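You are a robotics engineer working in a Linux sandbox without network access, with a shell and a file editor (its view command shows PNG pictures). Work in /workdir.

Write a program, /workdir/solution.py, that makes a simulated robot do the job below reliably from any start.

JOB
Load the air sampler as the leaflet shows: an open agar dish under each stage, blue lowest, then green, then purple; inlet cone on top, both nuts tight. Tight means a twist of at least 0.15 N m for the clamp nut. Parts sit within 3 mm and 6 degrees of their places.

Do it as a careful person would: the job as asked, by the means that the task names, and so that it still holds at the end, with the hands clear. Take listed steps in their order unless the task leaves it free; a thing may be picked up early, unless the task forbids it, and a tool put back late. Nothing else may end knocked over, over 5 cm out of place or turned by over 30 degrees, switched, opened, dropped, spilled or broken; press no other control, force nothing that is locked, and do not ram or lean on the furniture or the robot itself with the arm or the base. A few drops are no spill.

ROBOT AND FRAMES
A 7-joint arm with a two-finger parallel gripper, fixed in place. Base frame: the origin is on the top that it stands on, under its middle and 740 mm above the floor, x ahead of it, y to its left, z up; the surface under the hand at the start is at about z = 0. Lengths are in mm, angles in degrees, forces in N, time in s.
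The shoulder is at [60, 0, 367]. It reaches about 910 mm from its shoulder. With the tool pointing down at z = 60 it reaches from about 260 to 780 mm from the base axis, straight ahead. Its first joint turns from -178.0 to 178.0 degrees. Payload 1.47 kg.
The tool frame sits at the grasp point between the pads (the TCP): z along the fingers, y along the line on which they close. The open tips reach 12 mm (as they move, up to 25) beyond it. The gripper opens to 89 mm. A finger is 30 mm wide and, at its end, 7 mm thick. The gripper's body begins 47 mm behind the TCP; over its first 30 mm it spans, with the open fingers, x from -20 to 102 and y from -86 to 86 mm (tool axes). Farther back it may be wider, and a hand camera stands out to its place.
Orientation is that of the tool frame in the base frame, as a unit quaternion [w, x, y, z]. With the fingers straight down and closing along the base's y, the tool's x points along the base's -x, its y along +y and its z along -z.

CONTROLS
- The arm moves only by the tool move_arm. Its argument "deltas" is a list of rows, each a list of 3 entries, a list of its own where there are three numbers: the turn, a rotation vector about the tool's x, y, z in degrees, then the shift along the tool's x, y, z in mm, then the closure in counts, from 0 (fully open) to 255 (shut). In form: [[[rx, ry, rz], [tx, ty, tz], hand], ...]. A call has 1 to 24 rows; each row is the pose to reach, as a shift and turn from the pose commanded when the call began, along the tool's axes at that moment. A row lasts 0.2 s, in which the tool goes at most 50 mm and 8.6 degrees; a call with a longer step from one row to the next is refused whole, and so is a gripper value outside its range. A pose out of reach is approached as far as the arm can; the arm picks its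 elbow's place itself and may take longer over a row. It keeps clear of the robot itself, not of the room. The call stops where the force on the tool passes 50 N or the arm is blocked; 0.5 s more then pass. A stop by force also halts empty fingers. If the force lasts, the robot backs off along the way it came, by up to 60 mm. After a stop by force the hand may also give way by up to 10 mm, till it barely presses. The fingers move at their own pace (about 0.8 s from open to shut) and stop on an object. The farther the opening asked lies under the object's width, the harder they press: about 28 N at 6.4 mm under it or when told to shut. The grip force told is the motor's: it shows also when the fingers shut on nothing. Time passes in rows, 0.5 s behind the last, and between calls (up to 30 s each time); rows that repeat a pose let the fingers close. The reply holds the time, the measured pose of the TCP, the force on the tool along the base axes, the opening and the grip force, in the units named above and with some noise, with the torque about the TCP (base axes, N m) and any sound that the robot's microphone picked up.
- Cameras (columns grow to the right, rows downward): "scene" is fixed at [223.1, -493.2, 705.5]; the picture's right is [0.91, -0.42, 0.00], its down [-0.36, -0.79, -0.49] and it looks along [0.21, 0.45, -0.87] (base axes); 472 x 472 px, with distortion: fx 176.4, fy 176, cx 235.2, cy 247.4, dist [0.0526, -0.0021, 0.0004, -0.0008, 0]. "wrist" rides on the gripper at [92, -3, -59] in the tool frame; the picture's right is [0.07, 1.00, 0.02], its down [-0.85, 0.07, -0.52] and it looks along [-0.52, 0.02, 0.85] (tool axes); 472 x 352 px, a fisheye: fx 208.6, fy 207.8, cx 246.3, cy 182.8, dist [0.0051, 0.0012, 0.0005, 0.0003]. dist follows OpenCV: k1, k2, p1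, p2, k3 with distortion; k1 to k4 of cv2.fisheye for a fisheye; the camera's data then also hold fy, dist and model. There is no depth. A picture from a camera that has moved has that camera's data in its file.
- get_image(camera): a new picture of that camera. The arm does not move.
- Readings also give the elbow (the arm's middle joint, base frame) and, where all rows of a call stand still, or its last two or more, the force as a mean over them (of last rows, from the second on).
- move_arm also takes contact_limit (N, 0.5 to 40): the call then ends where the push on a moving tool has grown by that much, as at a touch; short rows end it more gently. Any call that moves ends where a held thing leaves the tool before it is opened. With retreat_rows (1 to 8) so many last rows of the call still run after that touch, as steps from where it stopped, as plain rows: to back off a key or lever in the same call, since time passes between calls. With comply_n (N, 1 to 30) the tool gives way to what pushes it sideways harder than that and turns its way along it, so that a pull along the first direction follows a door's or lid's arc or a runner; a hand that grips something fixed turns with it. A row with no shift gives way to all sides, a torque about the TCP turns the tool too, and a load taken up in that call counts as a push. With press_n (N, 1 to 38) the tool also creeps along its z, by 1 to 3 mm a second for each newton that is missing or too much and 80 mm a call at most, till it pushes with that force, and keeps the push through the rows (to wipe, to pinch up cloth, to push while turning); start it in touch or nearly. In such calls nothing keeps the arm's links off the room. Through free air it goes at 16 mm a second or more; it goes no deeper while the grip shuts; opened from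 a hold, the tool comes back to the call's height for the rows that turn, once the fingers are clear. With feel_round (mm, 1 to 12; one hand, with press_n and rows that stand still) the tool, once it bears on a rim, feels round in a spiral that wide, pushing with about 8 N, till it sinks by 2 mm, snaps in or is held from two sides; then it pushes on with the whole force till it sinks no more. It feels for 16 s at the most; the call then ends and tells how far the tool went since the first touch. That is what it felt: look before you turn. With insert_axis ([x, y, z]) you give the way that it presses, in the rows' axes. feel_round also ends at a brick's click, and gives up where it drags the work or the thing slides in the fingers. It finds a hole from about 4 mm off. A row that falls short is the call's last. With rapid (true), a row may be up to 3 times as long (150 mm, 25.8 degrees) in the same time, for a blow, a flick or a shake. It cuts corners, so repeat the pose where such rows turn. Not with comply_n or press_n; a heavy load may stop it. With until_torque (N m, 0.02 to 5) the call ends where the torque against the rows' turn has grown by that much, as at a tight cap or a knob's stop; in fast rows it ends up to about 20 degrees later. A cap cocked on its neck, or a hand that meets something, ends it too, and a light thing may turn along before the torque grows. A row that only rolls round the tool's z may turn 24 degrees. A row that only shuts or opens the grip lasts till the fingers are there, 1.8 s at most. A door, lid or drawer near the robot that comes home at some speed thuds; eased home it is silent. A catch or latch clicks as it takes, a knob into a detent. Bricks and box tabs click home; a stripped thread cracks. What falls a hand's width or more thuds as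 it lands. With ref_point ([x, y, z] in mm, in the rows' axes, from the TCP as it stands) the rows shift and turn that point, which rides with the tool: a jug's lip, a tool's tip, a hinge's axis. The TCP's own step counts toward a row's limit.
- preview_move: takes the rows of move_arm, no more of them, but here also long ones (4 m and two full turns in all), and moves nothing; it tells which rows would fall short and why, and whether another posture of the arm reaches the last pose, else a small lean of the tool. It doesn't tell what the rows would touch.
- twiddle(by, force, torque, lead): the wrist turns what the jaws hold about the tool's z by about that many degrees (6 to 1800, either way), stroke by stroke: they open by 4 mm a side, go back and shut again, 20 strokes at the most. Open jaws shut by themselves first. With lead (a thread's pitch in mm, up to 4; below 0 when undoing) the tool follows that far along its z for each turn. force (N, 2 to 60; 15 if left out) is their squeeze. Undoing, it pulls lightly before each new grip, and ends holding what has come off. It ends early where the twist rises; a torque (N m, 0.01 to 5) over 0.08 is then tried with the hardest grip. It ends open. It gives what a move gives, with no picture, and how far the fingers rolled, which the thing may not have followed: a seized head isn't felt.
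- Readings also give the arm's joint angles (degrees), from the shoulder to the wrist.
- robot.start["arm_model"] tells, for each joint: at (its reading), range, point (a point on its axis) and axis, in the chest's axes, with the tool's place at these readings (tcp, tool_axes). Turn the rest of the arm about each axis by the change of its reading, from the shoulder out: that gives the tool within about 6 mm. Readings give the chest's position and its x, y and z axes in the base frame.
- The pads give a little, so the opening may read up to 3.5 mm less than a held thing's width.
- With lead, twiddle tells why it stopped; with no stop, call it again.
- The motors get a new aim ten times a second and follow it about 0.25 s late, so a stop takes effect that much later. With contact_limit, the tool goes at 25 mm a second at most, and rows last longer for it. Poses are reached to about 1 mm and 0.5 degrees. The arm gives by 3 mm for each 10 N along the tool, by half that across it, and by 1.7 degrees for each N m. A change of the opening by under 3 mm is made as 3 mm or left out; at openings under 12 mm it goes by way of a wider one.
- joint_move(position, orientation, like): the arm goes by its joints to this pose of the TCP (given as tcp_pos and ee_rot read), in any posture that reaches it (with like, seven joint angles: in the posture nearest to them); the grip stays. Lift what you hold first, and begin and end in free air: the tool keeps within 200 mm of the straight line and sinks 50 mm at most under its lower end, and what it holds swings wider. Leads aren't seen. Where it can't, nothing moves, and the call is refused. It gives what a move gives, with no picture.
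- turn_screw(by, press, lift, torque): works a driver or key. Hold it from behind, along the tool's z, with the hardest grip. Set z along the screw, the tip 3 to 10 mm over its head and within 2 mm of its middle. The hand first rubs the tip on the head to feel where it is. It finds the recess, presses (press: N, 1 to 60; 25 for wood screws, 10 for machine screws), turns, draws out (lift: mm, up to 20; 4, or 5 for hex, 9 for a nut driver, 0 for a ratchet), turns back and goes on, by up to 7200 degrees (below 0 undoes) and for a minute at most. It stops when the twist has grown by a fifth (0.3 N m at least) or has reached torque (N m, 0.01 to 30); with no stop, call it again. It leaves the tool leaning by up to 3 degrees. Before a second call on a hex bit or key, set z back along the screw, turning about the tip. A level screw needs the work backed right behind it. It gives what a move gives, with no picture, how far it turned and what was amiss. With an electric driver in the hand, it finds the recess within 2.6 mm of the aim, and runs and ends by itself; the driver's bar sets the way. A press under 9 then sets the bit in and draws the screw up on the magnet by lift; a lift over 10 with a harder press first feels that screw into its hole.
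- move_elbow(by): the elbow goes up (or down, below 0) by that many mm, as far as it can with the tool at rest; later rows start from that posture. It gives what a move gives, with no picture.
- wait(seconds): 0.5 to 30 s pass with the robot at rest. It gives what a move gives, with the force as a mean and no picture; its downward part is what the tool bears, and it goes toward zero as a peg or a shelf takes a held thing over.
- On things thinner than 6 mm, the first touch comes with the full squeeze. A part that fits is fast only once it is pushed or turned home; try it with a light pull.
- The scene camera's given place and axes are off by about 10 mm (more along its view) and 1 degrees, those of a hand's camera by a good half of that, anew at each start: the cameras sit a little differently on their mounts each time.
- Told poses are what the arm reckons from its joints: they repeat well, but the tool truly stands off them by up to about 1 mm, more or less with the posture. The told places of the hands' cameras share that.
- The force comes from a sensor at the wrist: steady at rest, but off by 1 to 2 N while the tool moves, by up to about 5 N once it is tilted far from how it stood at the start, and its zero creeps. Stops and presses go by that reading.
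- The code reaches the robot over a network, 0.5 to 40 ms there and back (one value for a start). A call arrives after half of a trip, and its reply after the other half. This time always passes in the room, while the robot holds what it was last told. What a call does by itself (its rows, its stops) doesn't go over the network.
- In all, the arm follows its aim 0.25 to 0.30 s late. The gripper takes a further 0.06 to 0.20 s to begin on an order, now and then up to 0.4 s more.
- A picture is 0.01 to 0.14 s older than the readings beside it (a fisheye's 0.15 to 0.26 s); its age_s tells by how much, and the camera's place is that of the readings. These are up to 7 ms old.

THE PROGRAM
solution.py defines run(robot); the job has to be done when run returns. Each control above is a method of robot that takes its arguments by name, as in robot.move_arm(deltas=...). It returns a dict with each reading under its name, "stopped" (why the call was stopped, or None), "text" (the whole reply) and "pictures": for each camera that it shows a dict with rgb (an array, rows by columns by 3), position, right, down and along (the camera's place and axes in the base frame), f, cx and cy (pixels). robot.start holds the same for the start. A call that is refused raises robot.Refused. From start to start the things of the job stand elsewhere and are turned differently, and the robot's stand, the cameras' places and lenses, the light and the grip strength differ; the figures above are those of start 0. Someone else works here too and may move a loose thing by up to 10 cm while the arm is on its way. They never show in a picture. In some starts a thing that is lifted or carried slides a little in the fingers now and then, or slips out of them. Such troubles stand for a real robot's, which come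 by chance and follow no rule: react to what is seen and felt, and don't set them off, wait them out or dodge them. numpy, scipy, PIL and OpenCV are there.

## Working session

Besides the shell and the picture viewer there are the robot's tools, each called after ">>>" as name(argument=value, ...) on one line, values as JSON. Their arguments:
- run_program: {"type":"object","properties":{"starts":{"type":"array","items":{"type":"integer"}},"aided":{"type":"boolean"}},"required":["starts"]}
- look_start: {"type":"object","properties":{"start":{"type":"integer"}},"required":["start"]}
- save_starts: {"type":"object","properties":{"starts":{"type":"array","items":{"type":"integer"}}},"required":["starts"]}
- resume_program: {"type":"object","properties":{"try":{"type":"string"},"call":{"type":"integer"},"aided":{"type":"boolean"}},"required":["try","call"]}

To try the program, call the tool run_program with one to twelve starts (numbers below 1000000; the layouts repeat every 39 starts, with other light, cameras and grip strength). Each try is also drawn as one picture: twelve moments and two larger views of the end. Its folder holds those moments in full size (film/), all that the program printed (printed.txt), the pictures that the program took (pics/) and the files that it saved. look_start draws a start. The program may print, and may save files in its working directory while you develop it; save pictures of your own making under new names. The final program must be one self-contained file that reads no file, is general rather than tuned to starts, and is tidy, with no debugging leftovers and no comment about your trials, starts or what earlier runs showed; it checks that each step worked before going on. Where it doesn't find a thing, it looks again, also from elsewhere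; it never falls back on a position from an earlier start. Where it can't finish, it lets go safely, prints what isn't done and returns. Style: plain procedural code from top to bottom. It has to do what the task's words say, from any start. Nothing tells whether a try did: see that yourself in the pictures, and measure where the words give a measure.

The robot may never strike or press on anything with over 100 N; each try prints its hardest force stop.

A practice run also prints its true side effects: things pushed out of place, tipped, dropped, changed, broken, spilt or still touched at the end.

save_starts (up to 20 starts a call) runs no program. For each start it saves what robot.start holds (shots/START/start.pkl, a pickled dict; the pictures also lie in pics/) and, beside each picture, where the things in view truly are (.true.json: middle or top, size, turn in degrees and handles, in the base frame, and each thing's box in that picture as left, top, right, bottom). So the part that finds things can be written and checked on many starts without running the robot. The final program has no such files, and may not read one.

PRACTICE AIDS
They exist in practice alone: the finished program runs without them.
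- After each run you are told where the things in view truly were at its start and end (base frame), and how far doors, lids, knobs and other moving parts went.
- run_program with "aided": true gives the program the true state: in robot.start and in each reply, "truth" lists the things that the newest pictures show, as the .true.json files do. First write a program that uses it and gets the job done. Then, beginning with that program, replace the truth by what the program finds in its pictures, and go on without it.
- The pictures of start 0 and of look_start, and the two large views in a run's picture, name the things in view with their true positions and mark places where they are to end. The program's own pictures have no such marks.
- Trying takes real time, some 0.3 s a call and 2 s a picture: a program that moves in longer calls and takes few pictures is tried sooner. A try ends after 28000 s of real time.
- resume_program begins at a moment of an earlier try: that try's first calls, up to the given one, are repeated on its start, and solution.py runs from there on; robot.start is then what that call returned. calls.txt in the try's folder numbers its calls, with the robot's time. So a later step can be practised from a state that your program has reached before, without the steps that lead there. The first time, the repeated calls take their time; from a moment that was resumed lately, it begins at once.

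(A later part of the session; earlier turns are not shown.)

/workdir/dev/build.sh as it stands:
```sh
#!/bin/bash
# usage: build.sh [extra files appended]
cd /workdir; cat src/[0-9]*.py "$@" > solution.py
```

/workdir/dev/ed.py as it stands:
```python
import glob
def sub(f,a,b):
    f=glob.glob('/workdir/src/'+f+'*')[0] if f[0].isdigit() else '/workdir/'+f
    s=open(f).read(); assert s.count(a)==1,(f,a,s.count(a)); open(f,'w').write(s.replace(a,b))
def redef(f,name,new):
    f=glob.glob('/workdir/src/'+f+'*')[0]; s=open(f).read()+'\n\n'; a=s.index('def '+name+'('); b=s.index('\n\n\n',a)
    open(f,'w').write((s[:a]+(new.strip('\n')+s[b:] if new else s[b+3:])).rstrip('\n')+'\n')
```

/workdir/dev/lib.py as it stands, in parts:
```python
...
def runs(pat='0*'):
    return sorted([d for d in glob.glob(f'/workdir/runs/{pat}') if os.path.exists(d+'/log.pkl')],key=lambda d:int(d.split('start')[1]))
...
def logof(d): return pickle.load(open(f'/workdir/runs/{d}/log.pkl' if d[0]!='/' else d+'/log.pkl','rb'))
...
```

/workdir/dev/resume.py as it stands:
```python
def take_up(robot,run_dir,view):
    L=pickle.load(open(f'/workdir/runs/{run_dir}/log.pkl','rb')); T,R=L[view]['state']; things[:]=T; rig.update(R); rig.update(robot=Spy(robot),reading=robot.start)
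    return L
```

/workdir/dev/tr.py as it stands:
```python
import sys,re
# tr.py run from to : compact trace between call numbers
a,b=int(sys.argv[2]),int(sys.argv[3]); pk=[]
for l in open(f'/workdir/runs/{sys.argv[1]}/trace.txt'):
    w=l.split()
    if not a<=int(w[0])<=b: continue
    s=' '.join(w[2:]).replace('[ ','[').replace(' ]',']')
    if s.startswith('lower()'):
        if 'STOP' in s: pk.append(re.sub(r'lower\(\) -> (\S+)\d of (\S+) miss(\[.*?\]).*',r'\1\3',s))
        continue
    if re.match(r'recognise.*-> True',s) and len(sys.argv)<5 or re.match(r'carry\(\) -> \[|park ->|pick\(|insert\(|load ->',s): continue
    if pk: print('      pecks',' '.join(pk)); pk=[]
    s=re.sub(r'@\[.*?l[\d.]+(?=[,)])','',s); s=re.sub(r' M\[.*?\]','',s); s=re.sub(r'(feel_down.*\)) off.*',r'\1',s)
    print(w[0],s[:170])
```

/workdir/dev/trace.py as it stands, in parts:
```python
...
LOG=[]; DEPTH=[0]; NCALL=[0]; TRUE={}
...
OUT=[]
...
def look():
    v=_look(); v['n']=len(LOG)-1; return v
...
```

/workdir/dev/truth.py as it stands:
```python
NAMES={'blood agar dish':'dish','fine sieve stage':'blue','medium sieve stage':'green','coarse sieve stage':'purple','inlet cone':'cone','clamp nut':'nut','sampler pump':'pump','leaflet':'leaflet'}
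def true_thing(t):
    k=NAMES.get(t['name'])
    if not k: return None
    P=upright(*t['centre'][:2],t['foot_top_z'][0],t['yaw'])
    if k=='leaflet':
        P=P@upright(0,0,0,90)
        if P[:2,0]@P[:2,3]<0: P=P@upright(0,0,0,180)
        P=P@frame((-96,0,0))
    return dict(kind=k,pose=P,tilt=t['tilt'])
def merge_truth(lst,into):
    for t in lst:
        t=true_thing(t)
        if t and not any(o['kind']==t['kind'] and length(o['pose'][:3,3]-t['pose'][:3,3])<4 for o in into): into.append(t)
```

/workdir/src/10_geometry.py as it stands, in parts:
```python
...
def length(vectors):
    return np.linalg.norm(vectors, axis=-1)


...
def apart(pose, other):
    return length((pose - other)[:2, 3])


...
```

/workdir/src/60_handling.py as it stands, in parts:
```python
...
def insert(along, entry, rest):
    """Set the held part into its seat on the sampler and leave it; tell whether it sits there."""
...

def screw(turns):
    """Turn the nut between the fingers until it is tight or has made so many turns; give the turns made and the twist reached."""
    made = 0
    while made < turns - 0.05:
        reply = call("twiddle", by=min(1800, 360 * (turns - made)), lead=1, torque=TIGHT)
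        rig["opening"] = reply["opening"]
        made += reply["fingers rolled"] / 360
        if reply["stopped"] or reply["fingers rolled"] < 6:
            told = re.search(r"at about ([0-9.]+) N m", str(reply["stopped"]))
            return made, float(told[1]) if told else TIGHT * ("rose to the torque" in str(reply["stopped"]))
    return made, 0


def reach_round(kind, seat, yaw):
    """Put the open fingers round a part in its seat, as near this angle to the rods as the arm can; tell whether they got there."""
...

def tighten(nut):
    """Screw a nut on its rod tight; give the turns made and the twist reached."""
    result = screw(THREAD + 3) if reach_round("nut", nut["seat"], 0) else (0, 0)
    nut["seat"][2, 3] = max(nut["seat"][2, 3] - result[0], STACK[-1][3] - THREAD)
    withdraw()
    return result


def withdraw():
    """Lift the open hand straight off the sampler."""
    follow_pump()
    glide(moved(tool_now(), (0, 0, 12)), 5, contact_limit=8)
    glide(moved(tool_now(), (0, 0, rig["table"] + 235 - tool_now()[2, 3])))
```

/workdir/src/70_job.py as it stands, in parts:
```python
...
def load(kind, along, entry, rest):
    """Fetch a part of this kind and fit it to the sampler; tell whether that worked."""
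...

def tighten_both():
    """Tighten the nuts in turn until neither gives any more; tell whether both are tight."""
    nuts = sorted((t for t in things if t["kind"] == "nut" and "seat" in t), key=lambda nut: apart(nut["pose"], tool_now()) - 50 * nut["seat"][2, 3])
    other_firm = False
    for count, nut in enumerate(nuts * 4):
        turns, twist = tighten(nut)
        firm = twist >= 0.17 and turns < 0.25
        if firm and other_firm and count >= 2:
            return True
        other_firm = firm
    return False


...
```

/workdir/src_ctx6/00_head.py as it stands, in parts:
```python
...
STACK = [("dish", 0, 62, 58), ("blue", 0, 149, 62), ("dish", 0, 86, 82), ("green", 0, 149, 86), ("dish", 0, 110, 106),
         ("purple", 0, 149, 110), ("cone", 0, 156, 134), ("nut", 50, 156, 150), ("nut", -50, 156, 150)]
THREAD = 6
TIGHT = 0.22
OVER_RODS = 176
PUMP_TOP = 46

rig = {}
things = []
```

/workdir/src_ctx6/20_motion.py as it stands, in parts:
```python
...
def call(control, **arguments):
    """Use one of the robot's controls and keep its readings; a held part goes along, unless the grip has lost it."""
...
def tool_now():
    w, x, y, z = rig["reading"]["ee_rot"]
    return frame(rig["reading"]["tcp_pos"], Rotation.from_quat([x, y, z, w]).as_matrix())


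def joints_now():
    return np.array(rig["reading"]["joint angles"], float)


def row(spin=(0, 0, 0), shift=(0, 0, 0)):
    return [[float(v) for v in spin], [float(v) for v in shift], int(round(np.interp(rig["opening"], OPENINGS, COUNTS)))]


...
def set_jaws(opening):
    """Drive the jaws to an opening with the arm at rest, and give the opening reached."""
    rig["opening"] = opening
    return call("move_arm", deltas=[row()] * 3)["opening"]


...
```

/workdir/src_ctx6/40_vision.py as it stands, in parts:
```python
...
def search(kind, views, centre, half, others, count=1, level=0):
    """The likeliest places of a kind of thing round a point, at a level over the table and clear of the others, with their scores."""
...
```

```bash
cd /workdir/dev && python3 - <<'EOF'
from lib import *
L=logof('039_start98')
for t in L[-1]['truth']:
    if t['name'] in('clamp nut','inlet cone'): print(t)
EOF
cat resume.py; cat e8.py; head -30 e3.py e4.py | cut -c1-200; sed -n 420,470p ../runs/039_start98/calls.txt | cut -c1-110
```

```text
{'name': 'inlet cone', 'centre': [260.0, -129.0, 157.0], 'size': [120.0, 60.0, 50.0], 'yaw': 80.0, 'tilt': 0, 'foot_top_z': [132.0, 182.0]}
{'name': 'clamp nut', 'centre': [251.0, -178.0, 151.0], 'size': [27.0, 27.0, 17.0], 'yaw': 7.0, 'tilt': 0, 'foot_top_z': [142.0, 159.0]}
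{'name': 'clamp nut', 'centre': [268.0, -80.0, 151.0], 'size': [27.0, 27.0, 17.0], 'yaw': -128.0, 'tilt': 0, 'foot_top_z': [142.0, 159.0]}

def take_up(robot,run_dir,view):
    L=pickle.load(open(f'/workdir/runs/{run_dir}/log.pkl','rb')); T,R=L[view]['state']; things[:]=T; rig.update(R); rig.update(robot=Spy(robot),reading=robot.start)
    return L

def run(robot):
    take_up(robot,'025_start1',65)
    t=rig['held']
    print(release(t,upright(50,0,150)))
    print('\n'.join(l[:200] for l in OUT))
==> e3.py <==

def run(robot):
    L=take_up(robot,'015_start7',24); t=rig['held']; rig['in hand'][:3,3]=[-.5,.3,26.5]
    call('wait',seconds=.5); P=loose('pump')[0]['pose']
    T=min((P@upright(0,0,62,y) for y in (0,180)),key=lambda T:abs(heading((np.linalg.inv(T)@t['pose'])[:3,0])))
    def rep(s): r=rig['reading']; print(s,f"t{r['time']}",(t['pose']-T)[:3,3],change_of(t['pose']@np.linalg.inv(T))[3:],'F',r['wrist_force'],'M',r['moment'],str(r['stopped'] or '')[:70])
    def mv(s,d,n=1,still=0,**k):
        d=tool_now()[:3,:3].T@np.array(d,float)
        try: call('move_arm',deltas=[row(shift=d*min(i,n)/n) for i in range(1,n+1+still)],**k); rep(s)
        except robot.Refused as e: print(s,'refused',e)
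    def truth():
        look(); print('  true',[(x['name'][:6],x['centre'],x['tilt']) for x in LOG[-1]['truth'] if length(np.array(x['centre'][:2])-P[:2,3])<20])
    rep('start'); truth()
    mv('down20',(0,0,-20),5)
    u=P[:3,0]
    for k in range(3): mv('+x',u*.7,2)
    for k in range(7): mv('-x',-u*.7,2)
    for k in range(5): mv('+x',u*.7,2)
    mv('comply still',(0,0,0),4,comply_n=1)
    mv('up',(0,0,20),5); mv('+x',u*1.5,2)
    mv('comply down',(0,0,-50),12,comply_n=1)
    mv('comply down touch',(0,0,-20),20,comply_n=1,contact_limit=4); truth()
    mv('up',(0,0,60-(t['pose']-T)[2,3]),12); mv('+x',u*1.5,2)
    mv('press+comply',(0,0,0),24,comply_n=1,press_n=3)
    mv('press',(0,0,0),24,press_n=3); truth()
    mv('feel',(0,0,0),4,press_n=4,feel_round=2); print(rig['reading']['text'][-300:]); truth()

==> e4.py <==

def run(robot):
    L=take_up(robot,'018_start34',46)
    def rep(s): r=rig['reading']; print(s,f"t{r['time']}",r['tcp_pos'],'op',r['opening'],'g',r['grasp_force'],'F',r['wrist_force'],str(r['stopped'] or '')[:70])
    rep('start'); set_jaws(45); rep('closed'); call('wait',seconds=.5); rep('wait'); look(); print([(x['name'][:6],x['centre'],x['tilt']) for x in LOG[-1]['truth']])
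    for o in (66,45,66,42,66,46,66,44): set_jaws(o); rep(f'to {o}')
420 819.2 s twiddle
421 879.6 s twiddle
422 891.9 s twiddle
423 893.0 s move_arm
424 894.2 s move_arm
425 895.2 s move_arm
426 896.2 s wait
427 896.2 s get_image
428 897.5 s move_arm
429 900.0 s joint_move
430 900.0 s preview_move
431 901.0 s wait
432 901.1 s get_image
433 904.7 s move_arm
434 930.5 s twiddle
435 931.6 s move_arm
436 932.6 s move_arm
437 933.8 s move_arm
438 934.9 s joint_move
439 936.2 s joint_move
440 936.3 s preview_move
441 937.3 s wait
442 937.3 s get_image
443 940.9 s move_arm
444 969.6 s twiddle
445 970.8 s move_arm
446 971.7 s move_arm
447 972.9 s move_arm
448 974.7 s joint_move
449 974.7 s preview_move
450 975.7 s wait
451 975.8 s get_image
452 979.4 s move_arm
453 991.1 s twiddle
454 992.3 s move_arm
455 993.3 s move_arm
456 994.5 s move_arm
457 995.5 s joint_move
458 996.8 s joint_move
459 996.9 s preview_move
460 997.9 s wait
461 997.9 s get_image
462 1001.5 s move_arm
463 1036.1 s twiddle
464 1037.3 s move_arm
465 1038.3 s move_arm
466 1039.3 s wait
467 1039.3 s get_image
468 1041.1 s move_arm
469 1042.5 s joint_move
470 1043.6 s wait
```

```bash
cd /workdir && cat > dev/e10.py <<'EOF'

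def run(robot):
    L=pickle.load(open('/workdir/runs/039_start98/log.pkl','rb')); take_up(robot,'039_start98',len(L)-4)
    def yaw():
        look(); return [(t['yaw']) for t in sorted(LOG[-1]['truth'],key=lambda t:length(np.array(t['centre'])-tool_now()[:3,3])) if t['name']=='clamp nut']+[(t['yaw'],t['tilt']) for t in LOG[-1]['truth'] if t['name']=='inlet cone']
    print('q',joints_now(),yaw())
    set_jaws(0); print('op',rig['reading']['opening'],rig['reading']['grasp_force'],yaw())
    out=[]
    for k in range(1,45):
        r=call('move_arm',deltas=[row((0,0,2.5)),row((0,0,5)),row((0,0,5)),row((0,0,5))])
        out.append(f"{5*k}:{r['moment'][2]}")
        if k%4==0 or abs(r['moment'][2])>0.36: print(*out,'F',r['wrist_force'],yaw()); out=[]
        if abs(r['moment'][2])>0.36: break
    set_jaws(40); print(yaw()); print('\n'.join(l[:160] for l in OUT[:5]))
EOF
dev/build.sh dev/truth.py dev/trace.py dev/resume.py dev/e10.py
```

```text
(no output)
```

>>> resume_program(try="039_start98", call=462, aided=true)

```text
start 98: the program ran to its end; ended at 1035 s after 32 calls; force stops 0; side effects: none; picture: runs/040_start98/film.png
truly, at the start (base frame, mm): blood agar dish middle [283.0, 35.0, 5.0], turned -43.0 degrees; fine sieve stage middle [62.0, -202.0, 10.0], turned -167.0 degrees; blood agar dish middle [381.0, -14.0, 5.0], turned -95.0 degrees; medium sieve stage middle [371.0, -112.0, 10.0], turned 92.0 degrees; blood agar dish middle [376.0, 218.0, 5.0], turned -71.0 degrees; coarse sieve stage middle [249.0, -347.0, 10.0], turned -117.0 degrees; inlet cone middle [130.0, -430.0, 23.0], turned 50.0 degrees; clamp nut middle [468.0, 162.0, 7.0], turned 179.0 degrees; clamp nut middle [407.0, 68.0, 7.0], turned -11.0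 degrees; reagent jar cap middle [658.0, 413.0, 96.0], turned -112.0 degrees; reagent jar middle [658.0, 413.0, 50.0], turned -112.0 degrees
truly, at the end (base frame, mm): fine sieve stage middle [260.0, -130.0, 72.0], turned -100.0 degrees; medium sieve stage middle [261.0, -129.0, 96.0], turned 80.0 degrees; coarse sieve stage middle [260.0, -129.0, 120.0], turned -100.0 degrees; inlet cone middle [260.0, -129.0, 157.0], turned 80.0 degrees; clamp nut middle [251.0, -178.0, 151.0], turned 7.0 degrees; clamp nut middle [268.0, -80.0, 151.0], turned -109.0 degrees; sampler pump middle [260.0, -129.0, 77.0], turned -100.0 degrees; leaflet middle [567.0, -138.0, 131.0], turned -103.0 degrees
q [-15.2 -37.2  -8.  176.3  -7.1  41.1  83.2] [-65.0, 7.0, (80.0, 0)]
op 26.4 28.2 [-66.0, 7.0, (80.0, 0)]
5:0.11 10:0.15 15:0.22 20:0.18 F [-0.4, 0.8, 2.0] [-85.0, 7.0, (80.0, 0)]
25:0.13 30:0.25 35:0.14 40:0.13 F [4.5, 2.0, 0.3] [-97.0, 7.0, (80.0, 0)]
45:0.15 50:0.03 55:0.04 60:-0.1 F [4.3, -3.4, 0.1] [-97.0, 7.0, (80.0, 0)]
65:0.07 70:0.19 75:0.26 80:0.37 F [4.2, -2.0, 0.2] [-109.0, 7.0, (80.0, 0)]
[-109.0, 7.0, (80.0, 0)]
```

```bash
cd /workdir && cat > dev/e10.py <<'EOF'

def run(robot):
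    L=pickle.load(open('/workdir/runs/039_start98/log.pkl','rb')); take_up(robot,'039_start98',len(L)-4)
    def yaw():
        look(); return [(t['yaw']) for t in sorted(LOG[-1]['truth'],key=lambda t:length(np.array(t['centre'])-tool_now()[:3,3])) if t['name']=='clamp nut']+[(t['yaw'],t['tilt']) for t in LOG[-1]['truth'] if t['name']=='inlet cone']
    print('q',joints_now(),yaw())
    for tq in (.05,.1,.15,.15,.22,.22,.22,.3,.3,.3,.4,.4):
        r=call('twiddle',by=720,lead=1,torque=tq); rig['opening']=r['opening']
        print(tq,r['fingers rolled'],r['strokes'],r['stopped'][:90],r.get('sound'),yaw())
EOF
dev/build.sh dev/truth.py dev/trace.py dev/resume.py dev/e10.py
```

```text
(no output)
```

>>> resume_program(try="039_start98", call=443, aided=true)

```text
start 98: the program ran to its end; ended at 1130 s after 38 calls; force stops 0; side effects: none; picture: runs/041_start98/film.png
truly, at the start (base frame, mm): blood agar dish middle [283.0, 35.0, 5.0], turned -43.0 degrees; fine sieve stage middle [62.0, -202.0, 10.0], turned -167.0 degrees; blood agar dish middle [381.0, -14.0, 5.0], turned -95.0 degrees; medium sieve stage middle [371.0, -112.0, 10.0], turned 92.0 degrees; blood agar dish middle [376.0, 218.0, 5.0], turned -71.0 degrees; coarse sieve stage middle [249.0, -347.0, 10.0], turned -117.0 degrees; inlet cone middle [130.0, -430.0, 23.0], turned 50.0 degrees; clamp nut middle [468.0, 162.0, 7.0], turned 179.0 degrees; clamp nut middle [407.0, 68.0, 7.0], turned -11.0 degrees; reagent jar cap middle [658.0, 413.0, 96.0], turned -112.0 degrees; reagent jar middle [658.0, 413.0, 50.0], turned -112.0 degrees
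truly, at the end (base frame, mm): fine sieve stage middle [260.0, -130.0, 72.0], turned -100.0 degrees; medium sieve stage middle [261.0, -129.0, 96.0], turned 80.0 degrees; coarse sieve stage middle [261.0, -129.0, 120.0], turned -100.0 degrees; inlet cone middle [260.0, -129.0, 157.0], turned 80.0 degrees; clamp nut middle [251.0, -178.0, 151.0], turned 8.0 degrees; clamp nut middle [268.0, -80.0, 151.0], turned -134.0 degrees; sampler pump middle [260.0, -129.0, 77.0], turned -100.0 degrees; leaflet middle [567.0, -138.0, 131.0], turned -103.0 degrees
q [-15.3 -37.2  -7.7 176.6  -7.2  40.6  83.7] [83.0, 7.0, (80.0, 0)]
0.05 1.0 2 the twist at the wrist rose to the torque asked for None [80.0, 7.0, (80.0, 0)]
0.1 32.0 3 the twist at the wrist rose to the torque asked for None [10.0, 7.0, (80.0, 0)]
0.15 37.0 2 the twist at the wrist rose to the torque asked for None [-42.0, 7.0, (80.0, 0)]
0.15 10.0 2 the twist at the wrist rose to the torque asked for None [-70.0, 7.0, (80.0, 0)]
0.22 1.0 2 the twist at the wrist rose to the torque asked for None [-77.0, 7.0, (80.0, 0)]
0.22 10.0 2 the twist at the wrist rose to the torque asked for None [-96.0, 7.0, (80.0, 0)]
0.22 1.0 2 the twist at the wrist rose to the torque asked for None [-98.0, 7.0, (80.0, 0)]
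0.3 9.0 2 the twist at the wrist rose to the torque asked for None [-120.0, 7.0, (80.0, 0)]
0.3 0.0 2 the twist at the wrist rose to the torque asked for None [-123.0, 7.0, (80.0, 0)]
0.3 1.0 2 the twist at the wrist rose to the torque asked for None [-125.0, 8.0, (80.0, 0)]
0.4 1.0 2 the twist at the wrist rose to the torque asked for None [-130.0, 8.0, (80.0, 0)]
0.4 97.0 4 the twist at the wrist rose to the torque asked for None [-134.0, 8.0, (80.0, 0)]
```

```bash
cd /workdir && sed -i 's/for tq in (.*):/for tq in (.3,.3,.45,.6,.8,1.2):/; s/r\[.stopped.\]\[:90\]/str(r["stopped"])[:110]/' dev/e10.py && dev/build.sh dev/truth.py dev/trace.py dev/resume.py dev/e10.py
```

```text
(no output)
```

>>> resume_program(try="039_start98", call=443, aided=true)

```text
start 98: the program ran to its end; ended at 1171 s after 20 calls; force stops 0; side effects: none; picture: runs/042_start98/film.png
truly, at the start (base frame, mm): blood agar dish middle [283.0, 35.0, 5.0], turned -43.0 degrees; fine sieve stage middle [62.0, -202.0, 10.0], turned -167.0 degrees; blood agar dish middle [381.0, -14.0, 5.0], turned -95.0 degrees; medium sieve stage middle [371.0, -112.0, 10.0], turned 92.0 degrees; blood agar dish middle [376.0, 218.0, 5.0], turned -71.0 degrees; coarse sieve stage middle [249.0, -347.0, 10.0], turned -117.0 degrees; inlet cone middle [130.0, -430.0, 23.0], turned 50.0 degrees; clamp nut middle [468.0, 162.0, 7.0], turned 179.0 degrees; clamp nut middle [407.0, 68.0, 7.0], turned -11.0 degrees; reagent jar cap middle [658.0, 413.0, 96.0], turned -112.0 degrees; reagent jar middle [658.0, 413.0, 50.0], turned -112.0 degrees
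truly, at the end (base frame, mm): fine sieve stage middle [260.0, -130.0, 72.0], turned -100.0 degrees; medium sieve stage middle [260.0, -129.0, 96.0], turned 80.0 degrees; coarse sieve stage middle [260.0, -129.0, 120.0], turned -100.0 degrees; inlet cone middle [260.0, -129.0, 157.0], turned 80.0 degrees; clamp nut middle [251.0, -178.0, 151.0], turned 7.0 degrees; clamp nut middle [268.0, -80.0, 151.0], turned -130.0 degrees; sampler pump middle [260.0, -129.0, 77.0], turned -100.0 degrees; leaflet middle [567.0, -138.0, 131.0], turned -103.0 degrees
q [-15.3 -37.2  -7.7 176.6  -7.2  40.6  83.7] [83.0, 7.0, (80.0, 0)]
0.3 214.0 3 the twist at the wrist rose to the torque asked for None [-103.0, 7.0, (80.0, 0)]
0.3 1.0 2 the twist at the wrist rose to the torque asked for None [-120.0, 7.0, (80.0, 0)]
0.45 9.0 2 the twist at the wrist rose to the torque asked for None [-131.0, 7.0, (80.0, 0)]
0.6 720.0 5 None None [-133.0, 7.0, (80.0, 0)]
0.8 720.0 5 None None [-130.0, 7.0, (80.0, 0)]
1.2 720.0 5 None None [-130.0, 7.0, (80.0, 0)]
```

```bash
cd /workdir/dev && grep -h "grip(nut" ../runs/0{17,18,25,38,39}_*/trace.txt | grep True | sed 's/.* g//' | sort -n | awk '{a[NR]=$1} END{print a[1],a[2],a[3],a[int(NR/2)],a[NR]}'; cat > /tmp/ed2.py <<'EOF'
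import sys; sys.path.insert(0,'/workdir/dev')
from ed import *
sub('00','''THREAD = 6
TIGHT = 0.22
OVER_RODS = 176
PUMP_TOP = 46
''','''THREAD = 6
OVER_RODS = 176
PUMP_TOP = 46

# The twists in N m that a nut has to withstand, and that it is pulled to in the end.
TIGHT = 0.22
LAST_PULL = 0.3
''')
sub('60','''def screw(turns):
    """Turn the nut between the fingers until it is tight or has made so many turns; give the turns made and the twist reached."""''','''def screw(turns, torque=TIGHT):
    """Turn the nut between the fingers up to a twist, or by so many turns; give the turns made and the twist reached."""''')
sub('60','lead=1, torque=TIGHT)','lead=1, torque=torque)')
sub('60','else TIGHT * ("rose','else torque * ("rose')
redef('60','tighten','''
def tighten(nut):
    """Screw a nut on its rod tight; tell whether it was so already, holding the twist at once."""
    turns, twist = screw(THREAD + 3) if reach_round("nut", nut["seat"], 0) else (0, 0)
    if twist:
        screw(0.4, LAST_PULL)
    nut["seat"][2, 3] = max(nut["seat"][2, 3] - turns, STACK[-1][3] - THREAD)
    withdraw()
    return twist >= 0.19 and turns < 0.4
''')
redef('70','tighten_both','''
def tighten_both():
    """Tighten the nuts in turn until neither gives any more; tell whether both are tight."""
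    nuts = sorted((t for t in things if t["kind"] == "nut" and "seat" in t), key=lambda nut: apart(nut["pose"], tool_now()) - 50 * nut["seat"][2, 3])
    held_fast = []
    for nut in nuts * 4:
        held_fast.append(tighten(nut))
        if len(held_fast) >= 4 and all(held_fast[-2:]):
            return True
    return False
''')
EOF
python3 /tmp/ed2.py; grep -n "tighten ->" summ.py
```

```text
14.8 15.3 15.7 20.6 27.8
20:        if m:=re.search(r"tighten -> \['(.*)', '(.*)'\]",l): out.append(f' {m[1]}/{m[2]}')
```

```bash
cd /workdir/dev && grep -h "at about" ../runs/0*/trace.txt | cut -c1-330 | head -4; grep -h "grip(nut" ../runs/038_start8[79]/trace.txt | cut -c1-200 | sed 's/.* g//'; sed -i 's/return twist >= 0.19 and/return twist >= 0.17 and/' ../src/60_handling.py; python3 - <<'EOF'
s=open('/workdir/dev/summ.py').read()
s=s.replace('''        if m:=re.search(r"tighten -> \\['(.*)', '(.*)'\\]",l): out.append(f' {m[1]}/{m[2]}')''','''        if m:=re.search(r"screw\\((9|0.40, 0.30)\\) -> \\['(.*)', '(.*)'\\]",l): out.append((' ' if m[1]=='9' else '+')+f'{m[2]}/{m[3]}'.replace('0.','.'))
        if re.search(r'reach_round.*-> False',l): out.append('R!')''')
open('/workdir/dev/summ.py','w').write(s)
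EOF
python3 summ.py 039 0 | head -2
```

```text
 368  757.0     ! twiddle fingers rolled: 225.0 | strokes: 4 | stopped: it turns too hard, or the strokes slip, at about 0.21 N m [466.8, 64.3, 168.0] op 39.3 g 0.0
 517 1029.1     ! twiddle fingers rolled: 106.0 | strokes: 3 | stopped: it turns too hard, or the strokes slip, at about 0.20 N m [363.8, 214.3, 169.6] op 40.5 g 0.1
 451  916.9     ! twiddle fingers rolled: 81.0 | strokes: 3 | stopped: it turns too hard, or the strokes slip, at about 0.21 N m [398.8, 209.8, 174.0] op 40.6 g 0.1
17.8
17.8
16.8
16.2
039_start90 T di:1, bl:0,2, di:2, gr:0,1,s!i!PCF1,1, di:1, pu:1,2, co:1, nu:Pg!p!FPF1, nu:PFP1, .68/.22 .42/.22 .00/.22 .12/.22s! t1321.6
039_start92 T di:1, bl:0,1, di:1, gr:P0,1, di:1, pu:0,1, co:1, nu:5X,1, nu:1, .62/.22 .46/.22 .00/.22 .00/.22 t973.1
```

```bash
cd /workdir && dev/build.sh dev/truth.py dev/trace.py && python3 -c "import solution"
```

```text
(no output)
```

>>> run_program(starts=[103,104,105,106,107,108,109,110,111,112,113,114], aided=true)

```text
start 103: the program ran to its end; ended at 980 s after 446 calls; force stops 0; side effects: none; picture: runs/043_start103/film.png
truly, at the start (base frame, mm): blood agar dish middle [388.0, 493.0, -3.0], turned -84.0 degrees; fine sieve stage middle [438.0, -131.0, 2.0], turned -2.0 degrees; blood agar dish middle [284.0, 469.0, -3.0], turned 4.0 degrees; medium sieve stage middle [189.0, -71.0, 2.0], turned -68.0 degrees; blood agar dish middle [216.0, 325.0, -3.0], turned 52.0 degrees; coarse sieve stage middle [254.0, -349.0, 2.0], turned -121.0 degrees; inlet cone middle [408.0, -306.0, 15.0], turned 77.0 degrees; clamp nut middle [431.0, 348.0, -1.0], turned 122.0 degrees; clamp nut middle [430.0, 32.0, -1.0], turned 97.0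 degrees
truly, at the end (base frame, mm): fine sieve stage middle [329.0, 50.0, 64.0], turned -81.0 degrees; medium sieve stage middle [329.0, 49.0, 88.0], turned 98.0 degrees; coarse sieve stage middle [329.0, 50.0, 112.0], turned 98.0 degrees; inlet cone middle [329.0, 50.0, 149.0], turned 99.0 degrees; clamp nut middle [336.0, 0.0, 142.0], turned -46.0 degrees; clamp nut middle [322.0, 99.0, 143.0], turned 156.0 degrees; sampler pump middle [329.0, 49.0, 68.0], turned -82.0 degrees; leaflet middle [623.0, 27.0, 123.0], turned -84.0 degrees

start 104: the program ran to its end; ended at 978 s after 454 calls; force stops 0; side effects: none; picture: runs/043_start104/film.png
truly, at the start (base frame, mm): blood agar dish middle [89.0, 549.0, -2.0], turned -175.0 degrees; fine sieve stage middle [326.0, 246.0, 4.0], turned 11.0 degrees; blood agar dish middle [293.0, 570.0, -2.0], turned -153.0 degrees; medium sieve stage middle [240.0, -51.0, 4.0], turned 84.0 degrees; blood agar dish middle [260.0, 657.0, -2.0], turned -80.0 degrees; coarse sieve stage middle [141.0, 282.0, 4.0], turned 101.0 degrees; inlet cone middle [426.0, 111.0, 17.0], turned 157.0 degrees; clamp nut middle [370.0, 318.0, 0.0], turned -176.0 degrees; clamp nut middle [113.0, 628.0, 0.0], turned -15.0 degrees; sampler pump middle [257.0, 388.0, 70.0], turned -44.0 degrees
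truly, at the end (base frame, mm): fine sieve stage middle [257.0, 388.0, 66.0], turned 137.0 degrees; medium sieve stage middle [256.0, 387.0, 90.0], turned -43.0 degrees; coarse sieve stage middle [257.0, 388.0, 114.0], turned 136.0 degrees; inlet cone middle [256.0, 388.0, 151.0], turned 136.0 degrees; clamp nut middle [221.0, 422.0, 144.0], turned -96.0 degrees; clamp nut middle [293.0, 353.0, 144.0], turned -78.0 degrees; sampler pump middle [257.0, 387.0, 70.0], turned -44.0 degrees; leaflet middle [531.0, 489.0, 124.0], turned -81.0 degrees

start 105: the program ran to its end; ended at 990 s after 448 calls; force stops 0; side effects: none; picture: runs/043_start105/film.png
truly, at the start (base frame, mm): blood agar dish middle [385.0, 601.0, 4.0], turned -45.0 degrees; fine sieve stage middle [215.0, -101.0, 10.0], turned -75.0 degrees; blood agar dish middle [211.0, 636.0, 4.0], turned 85.0 degrees; medium sieve stage middle [253.0, 118.0, 10.0], turned 7.0 degrees; blood agar dish middle [304.0, 462.0, 4.0], turned -18.0 degrees; coarse sieve stage middle [452.0, 85.0, 10.0], turned -16.0 degrees; inlet cone middle [521.0, -23.0, 23.0], turned 175.0 degrees; clamp nut middle [178.0, 539.0, 6.0], turned -24.0 degrees; clamp nut middle [173.0, 363.0, 6.0], turned -141.0 degrees; sampler pump middle [357.0, 249.0, 76.0], turned -76.0 degrees; leaflet middle [614.0, 343.0, 130.0], turned -86.0 degrees
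truly, at the end (base frame, mm): fine sieve stage middle [356.0, 250.0, 72.0], turned 104.0 degrees; medium sieve stage middle [356.0, 250.0, 96.0], turned 104.0 degrees; coarse sieve stage middle [357.0, 250.0, 120.0], turned 104.0 degrees; inlet cone middle [356.0, 250.0, 156.0], turned -76.0 degrees; clamp nut middle [369.0, 201.0, 150.0], turned -105.0 degrees; clamp nut middle [344.0, 298.0, 150.0], turned -148.0 degrees; sampler pump middle [357.0, 250.0, 76.0], turned -76.0 degrees; leaflet middle [614.0, 343.0, 130.0], turned -86.0 degrees

start 106: the program ran to its end; ended at 1137 s after 560 calls; force stops 0; side effects: none; picture: runs/043_start106/film.png
truly, at the start (base frame, mm): blood agar dish middle [375.0, 429.0, -3.0], turned 98.0 degrees; fine sieve stage middle [367.0, -150.0, 2.0], turned 101.0 degrees; blood agar dish middle [111.0, 357.0, -3.0], turned 82.0 degrees; medium sieve stage middle [401.0, 2.0, 2.0], turned -10.0 degrees; blood agar dish middle [343.0, 301.0, -3.0], turned -104.0 degrees; coarse sieve stage middle [220.0, 29.0, 2.0], turned -90.0 degrees; inlet cone middle [603.0, -86.0, 15.0], turned 113.0 degrees; clamp nut middle [153.0, 293.0, -1.0], turned -11.0 degrees; clamp nut middle [39.0, 311.0, -1.0], turned -69.0 degrees; sampler pump middle [355.0, 166.0, 68.0], turned -74.0 degrees; leaflet middle [562.0, 354.0, 123.0], turned -81.0 degrees
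truly, at the end (base frame, mm): fine sieve stage middle [355.0, 167.0, 64.0], turned -73.0 degrees; medium sieve stage middle [356.0, 166.0, 88.0], turned -74.0 degrees; coarse sieve stage middle [354.0, 166.0, 112.0], turned -73.0 degrees; inlet cone middle [355.0, 166.0, 149.0], turned 106.0 degrees; clamp nut middle [341.0, 214.0, 142.0], turned 13.0 degrees; clamp nut middle [369.0, 118.0, 142.0], turned -153.0 degrees; sampler pump middle [355.0, 166.0, 68.0], turned -73.0 degrees; leaflet middle [562.0, 354.0, 123.0], turned -81.0 degrees

start 107: the program ran to its end; ended at 1013 s after 452 calls; force stops 0; side effects: none; picture: runs/043_start107/film.png
truly, at the start (base frame, mm): blood agar dish middle [353.0, 486.0, 6.0], turned 93.0 degrees; fine sieve stage middle [226.0, -357.0, 11.0], turned 43.0 degrees; blood agar dish middle [231.0, 377.0, 6.0], turned 128.0 degrees; medium sieve stage middle [311.0, -99.0, 11.0], turned 87.0 degrees; blood agar dish middle [347.0, 251.0, 6.0], turned 28.0 degrees; coarse sieve stage middle [439.0, -82.0, 11.0], turned -128.0 degrees; inlet cone middle [547.0, -225.0, 24.0], turned -94.0 degrees; clamp nut middle [270.0, 265.0, 8.0], turned 178.0 degrees; clamp nut middle [475.0, 292.0, 8.0], turned 132.0 degrees; sampler pump middle [380.0, 65.0, 77.0], turned -63.0 degrees; leaflet middle [635.0, 122.0, 132.0], turned -88.0 degrees
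truly, at the end (base frame, mm): fine sieve stage middle [379.0, 65.0, 73.0], turned 117.0 degrees; medium sieve stage middle [379.0, 66.0, 97.0], turned 117.0 degrees; coarse sieve stage middle [380.0, 66.0, 121.0], turned 117.0 degrees; inlet cone middle [379.0, 65.0, 158.0], turned -63.0 degrees; clamp nut middle [356.0, 110.0, 152.0], turned 76.0 degrees; clamp nut middle [402.0, 21.0, 151.0], turned -27.0 degrees; sampler pump middle [379.0, 65.0, 77.0], turned -63.0 degrees; leaflet middle [635.0, 122.0, 132.0], turned -88.0 degrees

start 108: the program ran to its end; ended at 1004 s after 458 calls; force stops 0; side effects: none; picture: runs/043_start108/film.png
truly, at the start (base frame, mm): blood agar dish middle [437.0, 405.0, 4.0], turned -150.0 degrees; fine sieve stage middle [231.0, -173.0, 10.0], turned -132.0 degrees; blood agar dish middle [441.0, 523.0, 4.0], turned -99.0 degrees; medium sieve stage middle [375.0, -29.0, 10.0], turned 70.0 degrees; blood agar dish middle [348.0, 434.0, 4.0], turned 82.0 degrees; coarse sieve stage middle [152.0, 153.0, 10.0], turned -139.0 degrees; inlet cone middle [385.0, -237.0, 23.0], turned -60.0 degrees; clamp nut middle [363.0, 528.0, 6.0], turned 103.0 degrees; clamp nut middle [261.0, 328.0, 6.0], turned 99.0 degrees; sampler pump middle [389.0, 247.0, 76.0], turned -97.0 degrees
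truly, at the end (base frame, mm): fine sieve stage middle [389.0, 247.0, 72.0], turned 83.0 degrees; medium sieve stage middle [388.0, 247.0, 96.0], turned 83.0 degrees; coarse sieve stage middle [389.0, 247.0, 120.0], turned -97.0 degrees; inlet cone middle [388.0, 247.0, 157.0], turned 83.0 degrees; clamp nut middle [383.0, 197.0, 150.0], turned 25.0 degrees; clamp nut middle [395.0, 296.0, 150.0], turned 95.0 degrees; sampler pump middle [389.0, 247.0, 76.0], turned -97.0 degrees; leaflet middle [672.0, 197.0, 131.0], turned -91.0 degrees

start 109: the program ran to its end; ended at 1060 s after 498 calls; force stops 0; side effects: none; picture: runs/043_start109/film.png
truly, at the start (base frame, mm): blood agar dish middle [531.0, 490.0, 4.0], turned 58.0 degrees; fine sieve stage middle [450.0, -24.0, 9.0], turned -72.0 degrees; blood agar dish middle [207.0, 435.0, 4.0], turned -163.0 degrees; medium sieve stage middle [414.0, -144.0, 9.0], turned -42.0 degrees; blood agar dish middle [490.0, 262.0, 4.0], turned 82.0 degrees; coarse sieve stage middle [96.0, -326.0, 9.0], turned -50.0 degrees; inlet cone middle [473.0, -294.0, 22.0], turned -132.0 degrees; clamp nut middle [169.0, 90.0, 6.0], turned 155.0 degrees; clamp nut middle [367.0, 301.0, 6.0], turned -84.0 degrees; sampler pump middle [357.0, 124.0, 76.0], turned -102.0 degrees
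truly, at the end (base frame, mm): fine sieve stage middle [357.0, 123.0, 71.0], turned 79.0 degrees; medium sieve stage middle [357.0, 124.0, 95.0], turned 79.0 degrees; coarse sieve stage middle [358.0, 124.0, 119.0], turned 79.0 degrees; inlet cone middle [357.0, 124.0, 156.0], turned -101.0 degrees; clamp nut middle [347.0, 75.0, 150.0], turned 94.0 degrees; clamp nut middle [367.0, 173.0, 150.0], turned -91.0 degrees; sampler pump middle [357.0, 124.0, 76.0], turned -101.0 degrees; leaflet middle [645.0, 8.0, 130.0], turned -94.0 degrees

start 110: the program ran to its end; ended at 1008 s after 473 calls; force stops 0; side effects: none; picture: runs/043_start110/film.png
truly, at the start (base frame, mm): blood agar dish middle [492.0, 37.0, -2.0], turned 51.0 degrees; fine sieve stage middle [138.0, -278.0, 3.0], turned -177.0 degrees; blood agar dish middle [501.0, 137.0, -2.0], turned -40.0 degrees; medium sieve stage middle [433.0, -234.0, 3.0], turned 86.0 degrees; blood agar dish middle [542.0, 240.0, -2.0], turned -39.0 degrees; coarse sieve stage middle [236.0, -33.0, 3.0], turned -89.0 degrees; inlet cone middle [463.0, -391.0, 16.0], turned -114.0 degrees; clamp nut middle [376.0, 315.0, 0.0], turned -44.0 degrees; clamp nut middle [487.0, 406.0, 0.0], turned 30.0 degrees; sampler pump middle [373.0, 10.0, 69.0], turned -100.0 degrees; leaflet middle [633.0, -93.0, 124.0], turned -107.0 degrees
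truly, at the end (base frame, mm): fine sieve stage middle [373.0, 10.0, 65.0], turned -100.0 degrees; medium sieve stage middle [372.0, 10.0, 89.0], turned -100.0 degrees; coarse sieve stage middle [373.0, 9.0, 113.0], turned 80.0 degrees; inlet cone middle [372.0, 10.0, 150.0], turned -100.0 degrees; clamp nut middle [381.0, 59.0, 143.0], turned -42.0 degrees; clamp nut middle [364.0, -40.0, 143.0], turned -40.0 degrees; sampler pump middle [373.0, 10.0, 69.0], turned -100.0 degrees; leaflet middle [633.0, -93.0, 124.0], turned -107.0 degrees

start 111: the program ran to its end; ended at 1160 s after 572 calls; force stops 0; side effects: none; picture: runs/043_start111/film.png
truly, at the start (base frame, mm): blood agar dish middle [308.0, 20.0, 1.0], turned -23.0 degrees; fine sieve stage middle [-123.0, -234.0, 7.0], turned 94.0 degrees; blood agar dish middle [394.0, -245.0, 1.0], turned -140.0 degrees; medium sieve stage middle [218.0, -362.0, 7.0], turned 163.0 degrees; blood agar dish middle [486.0, -22.0, 1.0], turned 42.0 degrees; coarse sieve stage middle [166.0, -226.0, 7.0], turned -157.0 degrees; inlet cone middle [82.0, -502.0, 20.0], turned 78.0 degrees; clamp nut middle [425.0, 11.0, 3.0], turned -103.0 degrees; clamp nut middle [601.0, 211.0, 3.0], turned 99.0 degrees; sampler pump middle [327.0, -150.0, 73.0], turned -148.0 degrees; leaflet middle [522.0, -369.0, 127.0], turned -132.0 degrees
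truly, at the end (base frame, mm): fine sieve stage middle [327.0, -149.0, 69.0], turned -147.0 degrees; medium sieve stage middle [327.0, -149.0, 93.0], turned -148.0 degrees; coarse sieve stage middle [327.0, -149.0, 117.0], turned 33.0 degrees; inlet cone middle [327.0, -150.0, 154.0], turned -148.0 degrees; clamp nut middle [369.0, -123.0, 147.0], turned -99.0 degrees; clamp nut middle [285.0, -176.0, 147.0], turned 5.0 degrees; sampler pump middle [327.0, -149.0, 73.0], turned -148.0 degrees; leaflet middle [522.0, -369.0, 127.0], turned -132.0 degrees

start 112: the program ran to its end; ended at 1018 s after 459 calls; force stops 0; side effects: none; picture: runs/043_start112/film.png
truly, at the start (base frame, mm): blood agar dish middle [305.0, 282.0, 0.0], turned 150.0 degrees; fine sieve stage middle [473.0, 47.0, 5.0], turned -95.0 degrees; blood agar dish middle [163.0, 328.0, 0.0], turned 177.0 degrees; medium sieve stage middle [173.0, -246.0, 5.0], turned -77.0 degrees; blood agar dish middle [418.0, 232.0, 0.0], turned -125.0 degrees; coarse sieve stage middle [358.0, -117.0, 5.0], turned 81.0 degrees; inlet cone middle [391.0, -329.0, 18.0], turned 74.0 degrees; clamp nut middle [430.0, 374.0, 2.0], turned -138.0 degrees; clamp nut middle [219.0, 142.0, 2.0], turned 57.0 degrees; leaflet middle [622.0, 45.0, 126.0], turned -80.0 degrees; sampler pump middle [348.0, 62.0, 71.0], turned -78.0 degrees
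truly, at the end (base frame, mm): fine sieve stage middle [349.0, 62.0, 67.0], turned 102.0 degrees; medium sieve stage middle [348.0, 62.0, 91.0], turned 103.0 degrees; coarse sieve stage middle [348.0, 62.0, 115.0], turned -78.0 degrees; inlet cone middle [348.0, 62.0, 152.0], turned 103.0 degrees; clamp nut middle [359.0, 13.0, 146.0], turned 40.0 degrees; clamp nut middle [338.0, 111.0, 146.0], turned 119.0 degrees; sampler pump middle [348.0, 62.0, 71.0], turned -78.0 degrees; leaflet middle [622.0, 45.0, 126.0], turned -80.0 degrees

start 113: the program ran to its end; ended at 1077 s after 512 calls; force stops 0; side effects: none; picture: runs/043_start113/film.png
truly, at the start (base frame, mm): blood agar dish middle [668.0, 324.0, 4.0], turned -47.0 degrees; fine sieve stage middle [307.0, 166.0, 9.0], turned 4.0 degrees; blood agar dish middle [717.0, 100.0, 4.0], turned 51.0 degrees; medium sieve stage middle [381.0, -72.0, 9.0], turned -143.0 degrees; blood agar dish middle [478.0, 414.0, 4.0], turned -75.0 degrees; coarse sieve stage middle [190.0, 16.0, 9.0], turned -36.0 degrees; inlet cone middle [462.0, -208.0, 22.0], turned -96.0 degrees; clamp nut middle [823.0, 316.0, 6.0], turned 139.0 degrees; clamp nut middle [727.0, 190.0, 6.0], turned -21.0 degrees; sampler pump middle [606.0, 118.0, 75.0], turned -98.0 degrees; leaflet middle [816.0, -41.0, 130.0], turned -134.0 degrees
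truly, at the end (base frame, mm): fine sieve stage middle [605.0, 119.0, 71.0], turned 82.0 degrees; medium sieve stage middle [605.0, 118.0, 95.0], turned -98.0 degrees; coarse sieve stage middle [605.0, 118.0, 119.0], turned 82.0 degrees; inlet cone middle [606.0, 118.0, 156.0], turned -99.0 degrees; clamp nut middle [598.0, 69.0, 150.0], turned 130.0 degrees; clamp nut middle [613.0, 168.0, 150.0], turned 39.0 degrees; sampler pump middle [605.0, 118.0, 75.0], turned -98.0 degrees; leaflet middle [816.0, -41.0, 130.0], turned -134.0 degrees

start 114: the program ran to its end; ended at 1031 s after 479 calls; force stops 0; side effects: none; picture: runs/043_start114/film.png
truly, at the start (base frame, mm): blood agar dish middle [273.0, 381.0, 2.0], turned -175.0 degrees; fine sieve stage middle [263.0, -175.0, 7.0], turned -108.0 degrees; blood agar dish middle [468.0, 208.0, 2.0], turned 132.0 degrees; medium sieve stage middle [337.0, -47.0, 7.0], turned -31.0 degrees; blood agar dish middle [385.0, 289.0, 2.0], turned 130.0 degrees; coarse sieve stage middle [210.0, 43.0, 7.0], turned -103.0 degrees; inlet cone middle [449.0, -212.0, 20.0], turned -126.0 degrees; clamp nut middle [390.0, 363.0, 4.0], turned 40.0 degrees; clamp nut middle [447.0, 410.0, 4.0], turned 112.0 degrees; sampler pump middle [352.0, 134.0, 74.0], turned -92.0 degrees; leaflet middle [640.0, 180.0, 128.0], turned -96.0 degrees
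truly, at the end (base frame, mm): fine sieve stage middle [352.0, 135.0, 69.0], turned 88.0 degrees; medium sieve stage middle [351.0, 134.0, 93.0], turned 87.0 degrees; coarse sieve stage middle [351.0, 134.0, 117.0], turned -93.0 degrees; inlet cone middle [351.0, 134.0, 154.0], turned -93.0 degrees; clamp nut middle [354.0, 184.0, 148.0], turned 32.0 degrees; clamp nut middle [350.0, 84.0, 148.0], turned 48.0 degrees; sampler pump middle [352.0, 134.0, 74.0], turned -93.0 degrees; leaflet middle [640.0, 180.0, 128.0], turned -96.0 degrees
```

```bash
cd /workdir/dev && python3 summ.py 043 4; cat ../runs/043_*/printed.txt
```

```text
043_start103 T di:1, bl:1,1, di:1, gr:P1,1, di:1, pu:0,1, co:1, nu:1, nu:1, .64/.22+.00/.30 .42/.22+.00/.30 .00/.22+.12/.30 .00/.22+.00/.30 t980.1
043_start104 T di:1, bl:0,1, di:1, gr:P0,1, di:1, pu:0,1, co:1, nu:1, nu:2, .53/.22+.03/.30 .42/.22+.00/.30 .00/.22+.00/.30 .06/.22+.00/.30s! t978.0
043_start105 T di:1, bl:P0,1, di:1, gr:0,1, di:1, pu:0,1, co:1, nu:1, nu:1, .72/.22+.00/.30 .42/.22+.09/.30 .00/.22+.00/.30 .00/.22+.00/.30 t989.8
      179 268.4 !REFUSED joint_move it found no way there; nothing moved
043_start106 T di:g!p!1, bl:1,1, di:1, gr:0,1, di:1, pu:P0,7X,i!PCF0,1, co:1, nu:1, nu:1, .71/.22+.01/.30 .52/.22+.00/.30 .03/.22+.00/.30 .01/.22+.00/.30s! t1136.9
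043_start107 T di:1, bl:1,1, di:3, gr:1,1, di:3, pu:0,6, co:1, nu:1, nu:1, .65/.22+.00/.30 .44/.22+.05/.30 .00/.22+.00/.30 .00/.22+.00/.30 t1012.5
043_start108 T di:2, bl:1,1, di:1, gr:0,2, di:1, pu:P0,2, co:1, nu:1, nu:1, .67/.22+.00/.30 .44/.22+.00/.30 .10/.22+.40/0 .02/.22+.00/.30 t1003.7
043_start109 T di:1, bl:1,1, di:1, gr:2,2, di:1, pu:1,2, co:i!F1, nu:1, nu:P1, .58/.22+.00/.30 .44/.22+.00/.30 .00/.22+.00/.30 .15/.22+.00/.30 t1059.6
      289 429.1 ! joint_move heard: thud | stopped: the held thing left the tool; the commanded pose is now the measured one [452.3, 18.4, 212.0] op 16.8 g 0.0
043_start110 T di:1, bl:0,2, di:1, gr:g!p!F0,1, di:1, pu:P0,3, co:1, nu:1, nu:1, .75/.22+.00/.30 .45/.22+.07/.30 .00/.22+.00/.30 .00/.22+.00/.30 t1008.3
      167 240.0 ! move_arm stopped in row 5: the held thing left the tool; the commanded pose is now the measured one [432.7, -233.3, 91.8] op 51.5 g 0.0
043_start111 T di:g!p!F1, bl:i!Fg!p!FPF0,1, di:1, gr:0,1, di:1, pu:0,1, co:1, nu:2, nu:2, .66/.22+.00/.30 .52/.22+.00/.30 .00/.22+.40/0 .03/.22+.00/.30s! t1160.5
      64 98.1 ! move_arm stopped in row 5: the held thing left the tool; the commanded pose is now the measured one [394.3, -245.3, 98.1] op 44.4 g 0.1
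      130 181.2 ! joint_move heard: thud | stopped: the held thing left the tool; the commanded pose is now the measured one [68.1, -310.9, 183.9] op 51.9 g 0.2
      136 193.6 !TRUE TILT fine sieve stage [-48.0, -376.0, 7.0] 180
      139 197.2 !TRUE TILT fine sieve stage [-48.0, -376.0, 7.0] 180
043_start112 T di:2, bl:1,1, di:1, gr:0,1, di:1, pu:0,2, co:1, nu:3, nu:5X,4, .66/.22+.00/.30 .48/.22+.11/.30 .00/.22+.11/.30 .00/.22+.00/.30 t1018.1
      302 443.8 !REFUSED joint_move it found no way there; nothing moved
043_start113 T di:1, bl:0,1, di:1, gr:i!F0,1, di:1, pu:P0,1, co:1, nu:1, nu:P1, .76/.22+.00/.30 .51/.22+.00/.30 .05/.22+.00/.30 .03/.22+.00/.30s! t1077.1
      166 244.6 ! joint_move stopped: the held thing left the tool; the commanded pose is now the measured one [469.3, -38.5, 150.2] op 52.2 g 0.5
043_start114 T di:1, bl:2,1, di:1, gr:1,1, di:1, pu:P1,1, co:3, nu:3, nu:5, .58/.22+.10/.30 .42/.22+.00/.30 .04/.22+.00/.30 .06/.22+.00/.30s! t1030.5
```

```bash
cd /workdir/dev && python3 tr.py 043_start111 128 250 | grep -v "TRUE TILT" | cut -c1-190 | head -40; cat > fin.py <<'EOF'
from lib import *
# final true state of each try: worst offset from the pump's axis, heights and tilts
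for d in runs(sys.argv[1]+'_*'):
    L=logof(d); T={}
    for l in L[-3:]:
        for t in l['truth']: T[t['name'],t['name']=='clamp nut' and round(t['centre'][0]/20),t['name']=='clamp nut' and round(t['centre'][1]/20)]=t
    p=T['sampler pump',False,False]
    print(d.split('start')[1],[(NAMES[t['name']][:2],round(t['foot_top_z'][0]-p['foot_top_z'][0]),t['tilt']) for t in T.values() if t['name'] in NAMES and (t['tilt']>1 and t['name']!='leaflet')],end=' | ')
EOF
python3 fin.py 043; python3 fin.py 039
```

```text
129 see_in_hand(view29) -> True [-1. 0.2 26.1] swing[0.4 0.1] like0.80 ERR[-0.4 0.9 0.6] yaw0.2 tilt0
130 ! joint_move heard: thud | stopped: the held thing left the tool; the commanded pose is now the measured one [68.1, -310.9, 183.9] op 51.9 g 0.2
132 carry() -> None
132 insert -> False
145 measure_pump() -> True pump@[327.2 -149.2 -5.2] y32.4 l0.0 ERR[0.2 0.8 -0.2] yaw0.4 tilt0 mount[2.04, 0.85, -6.05, 0.36, 0.23, 0.09] table-5.2
145 find_again(blue)
158 see_how_it_lies(blue, [3]) -> 0.83 [-48.7 -376.2 18.8] y36.8 l180.0 ERR[-0.7 -0.2 23.8] yaw-0.2 tilt180
158 find_again -> None
158 grasps(blue) -> [128]
173 ! move_arm stopped in row 5: the held thing left the tool; the commanded pose is now the measured one [-62.1, -386.4, 96.4] op 49.6 g 0.0
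175 grip(blue) -> False op76.4 F[0.2, -0.3, -0.8] g0.1
175 pick -> None
175 find_again(blue)
189 see_how_it_lies(blue, [3]) -> 0.82 [-49.5 -376.3 18.8] y36.2 l180.0 ERR[-0.5 0.7 23.8] yaw0.2 tilt180
189 find_again -> None
189 grasps(blue) -> [128]
204 grip(blue) -> True op60.1 F[0.2, -0.2, -1.6] g23.8
204 pick -> way cost1026 lean120 direct=False
206 see_in_hand(view46) -> True [5.5 0.2 15.5] swing[-49.4 -0.] like0.81 ERR[-0.6 -0.6 23.9] yaw-0.4 tilt180
206 park()
207 !REFUSED joint_move it found no way there; nothing moved
219 see_in_hand(view47) -> True [5.5 -0. 15.6] swing[-49.3 0.6] like0.75 ERR[-1.5 -10.4 54.2] yaw-0.2 tilt63
      pecks -0.3[0. -0.8]
224 find_again(blue)
238 see_how_it_lies(blue, [3]) -> 0.83 [-25.4 -372.7 -5.2] y33.6 l0.0 ERR[-0.4 0.3 -0.2] yaw0.6 tilt0
238 find_again -> None
238 grasps(blue) -> [22]
103 [] | 104 [] | 105 [] | 106 [] | 107 [] | 108 [] | 109 [] | 110 [] | 111 [] | 112 [] | 113 [] | 114 [] | 90 [] | 92 [] | 93 [] | 94 [] | 95 [] | 96 [] | 97 [] | 98 [] | 99 [] | 100 [] | 101 [] | 102 [] | 
```

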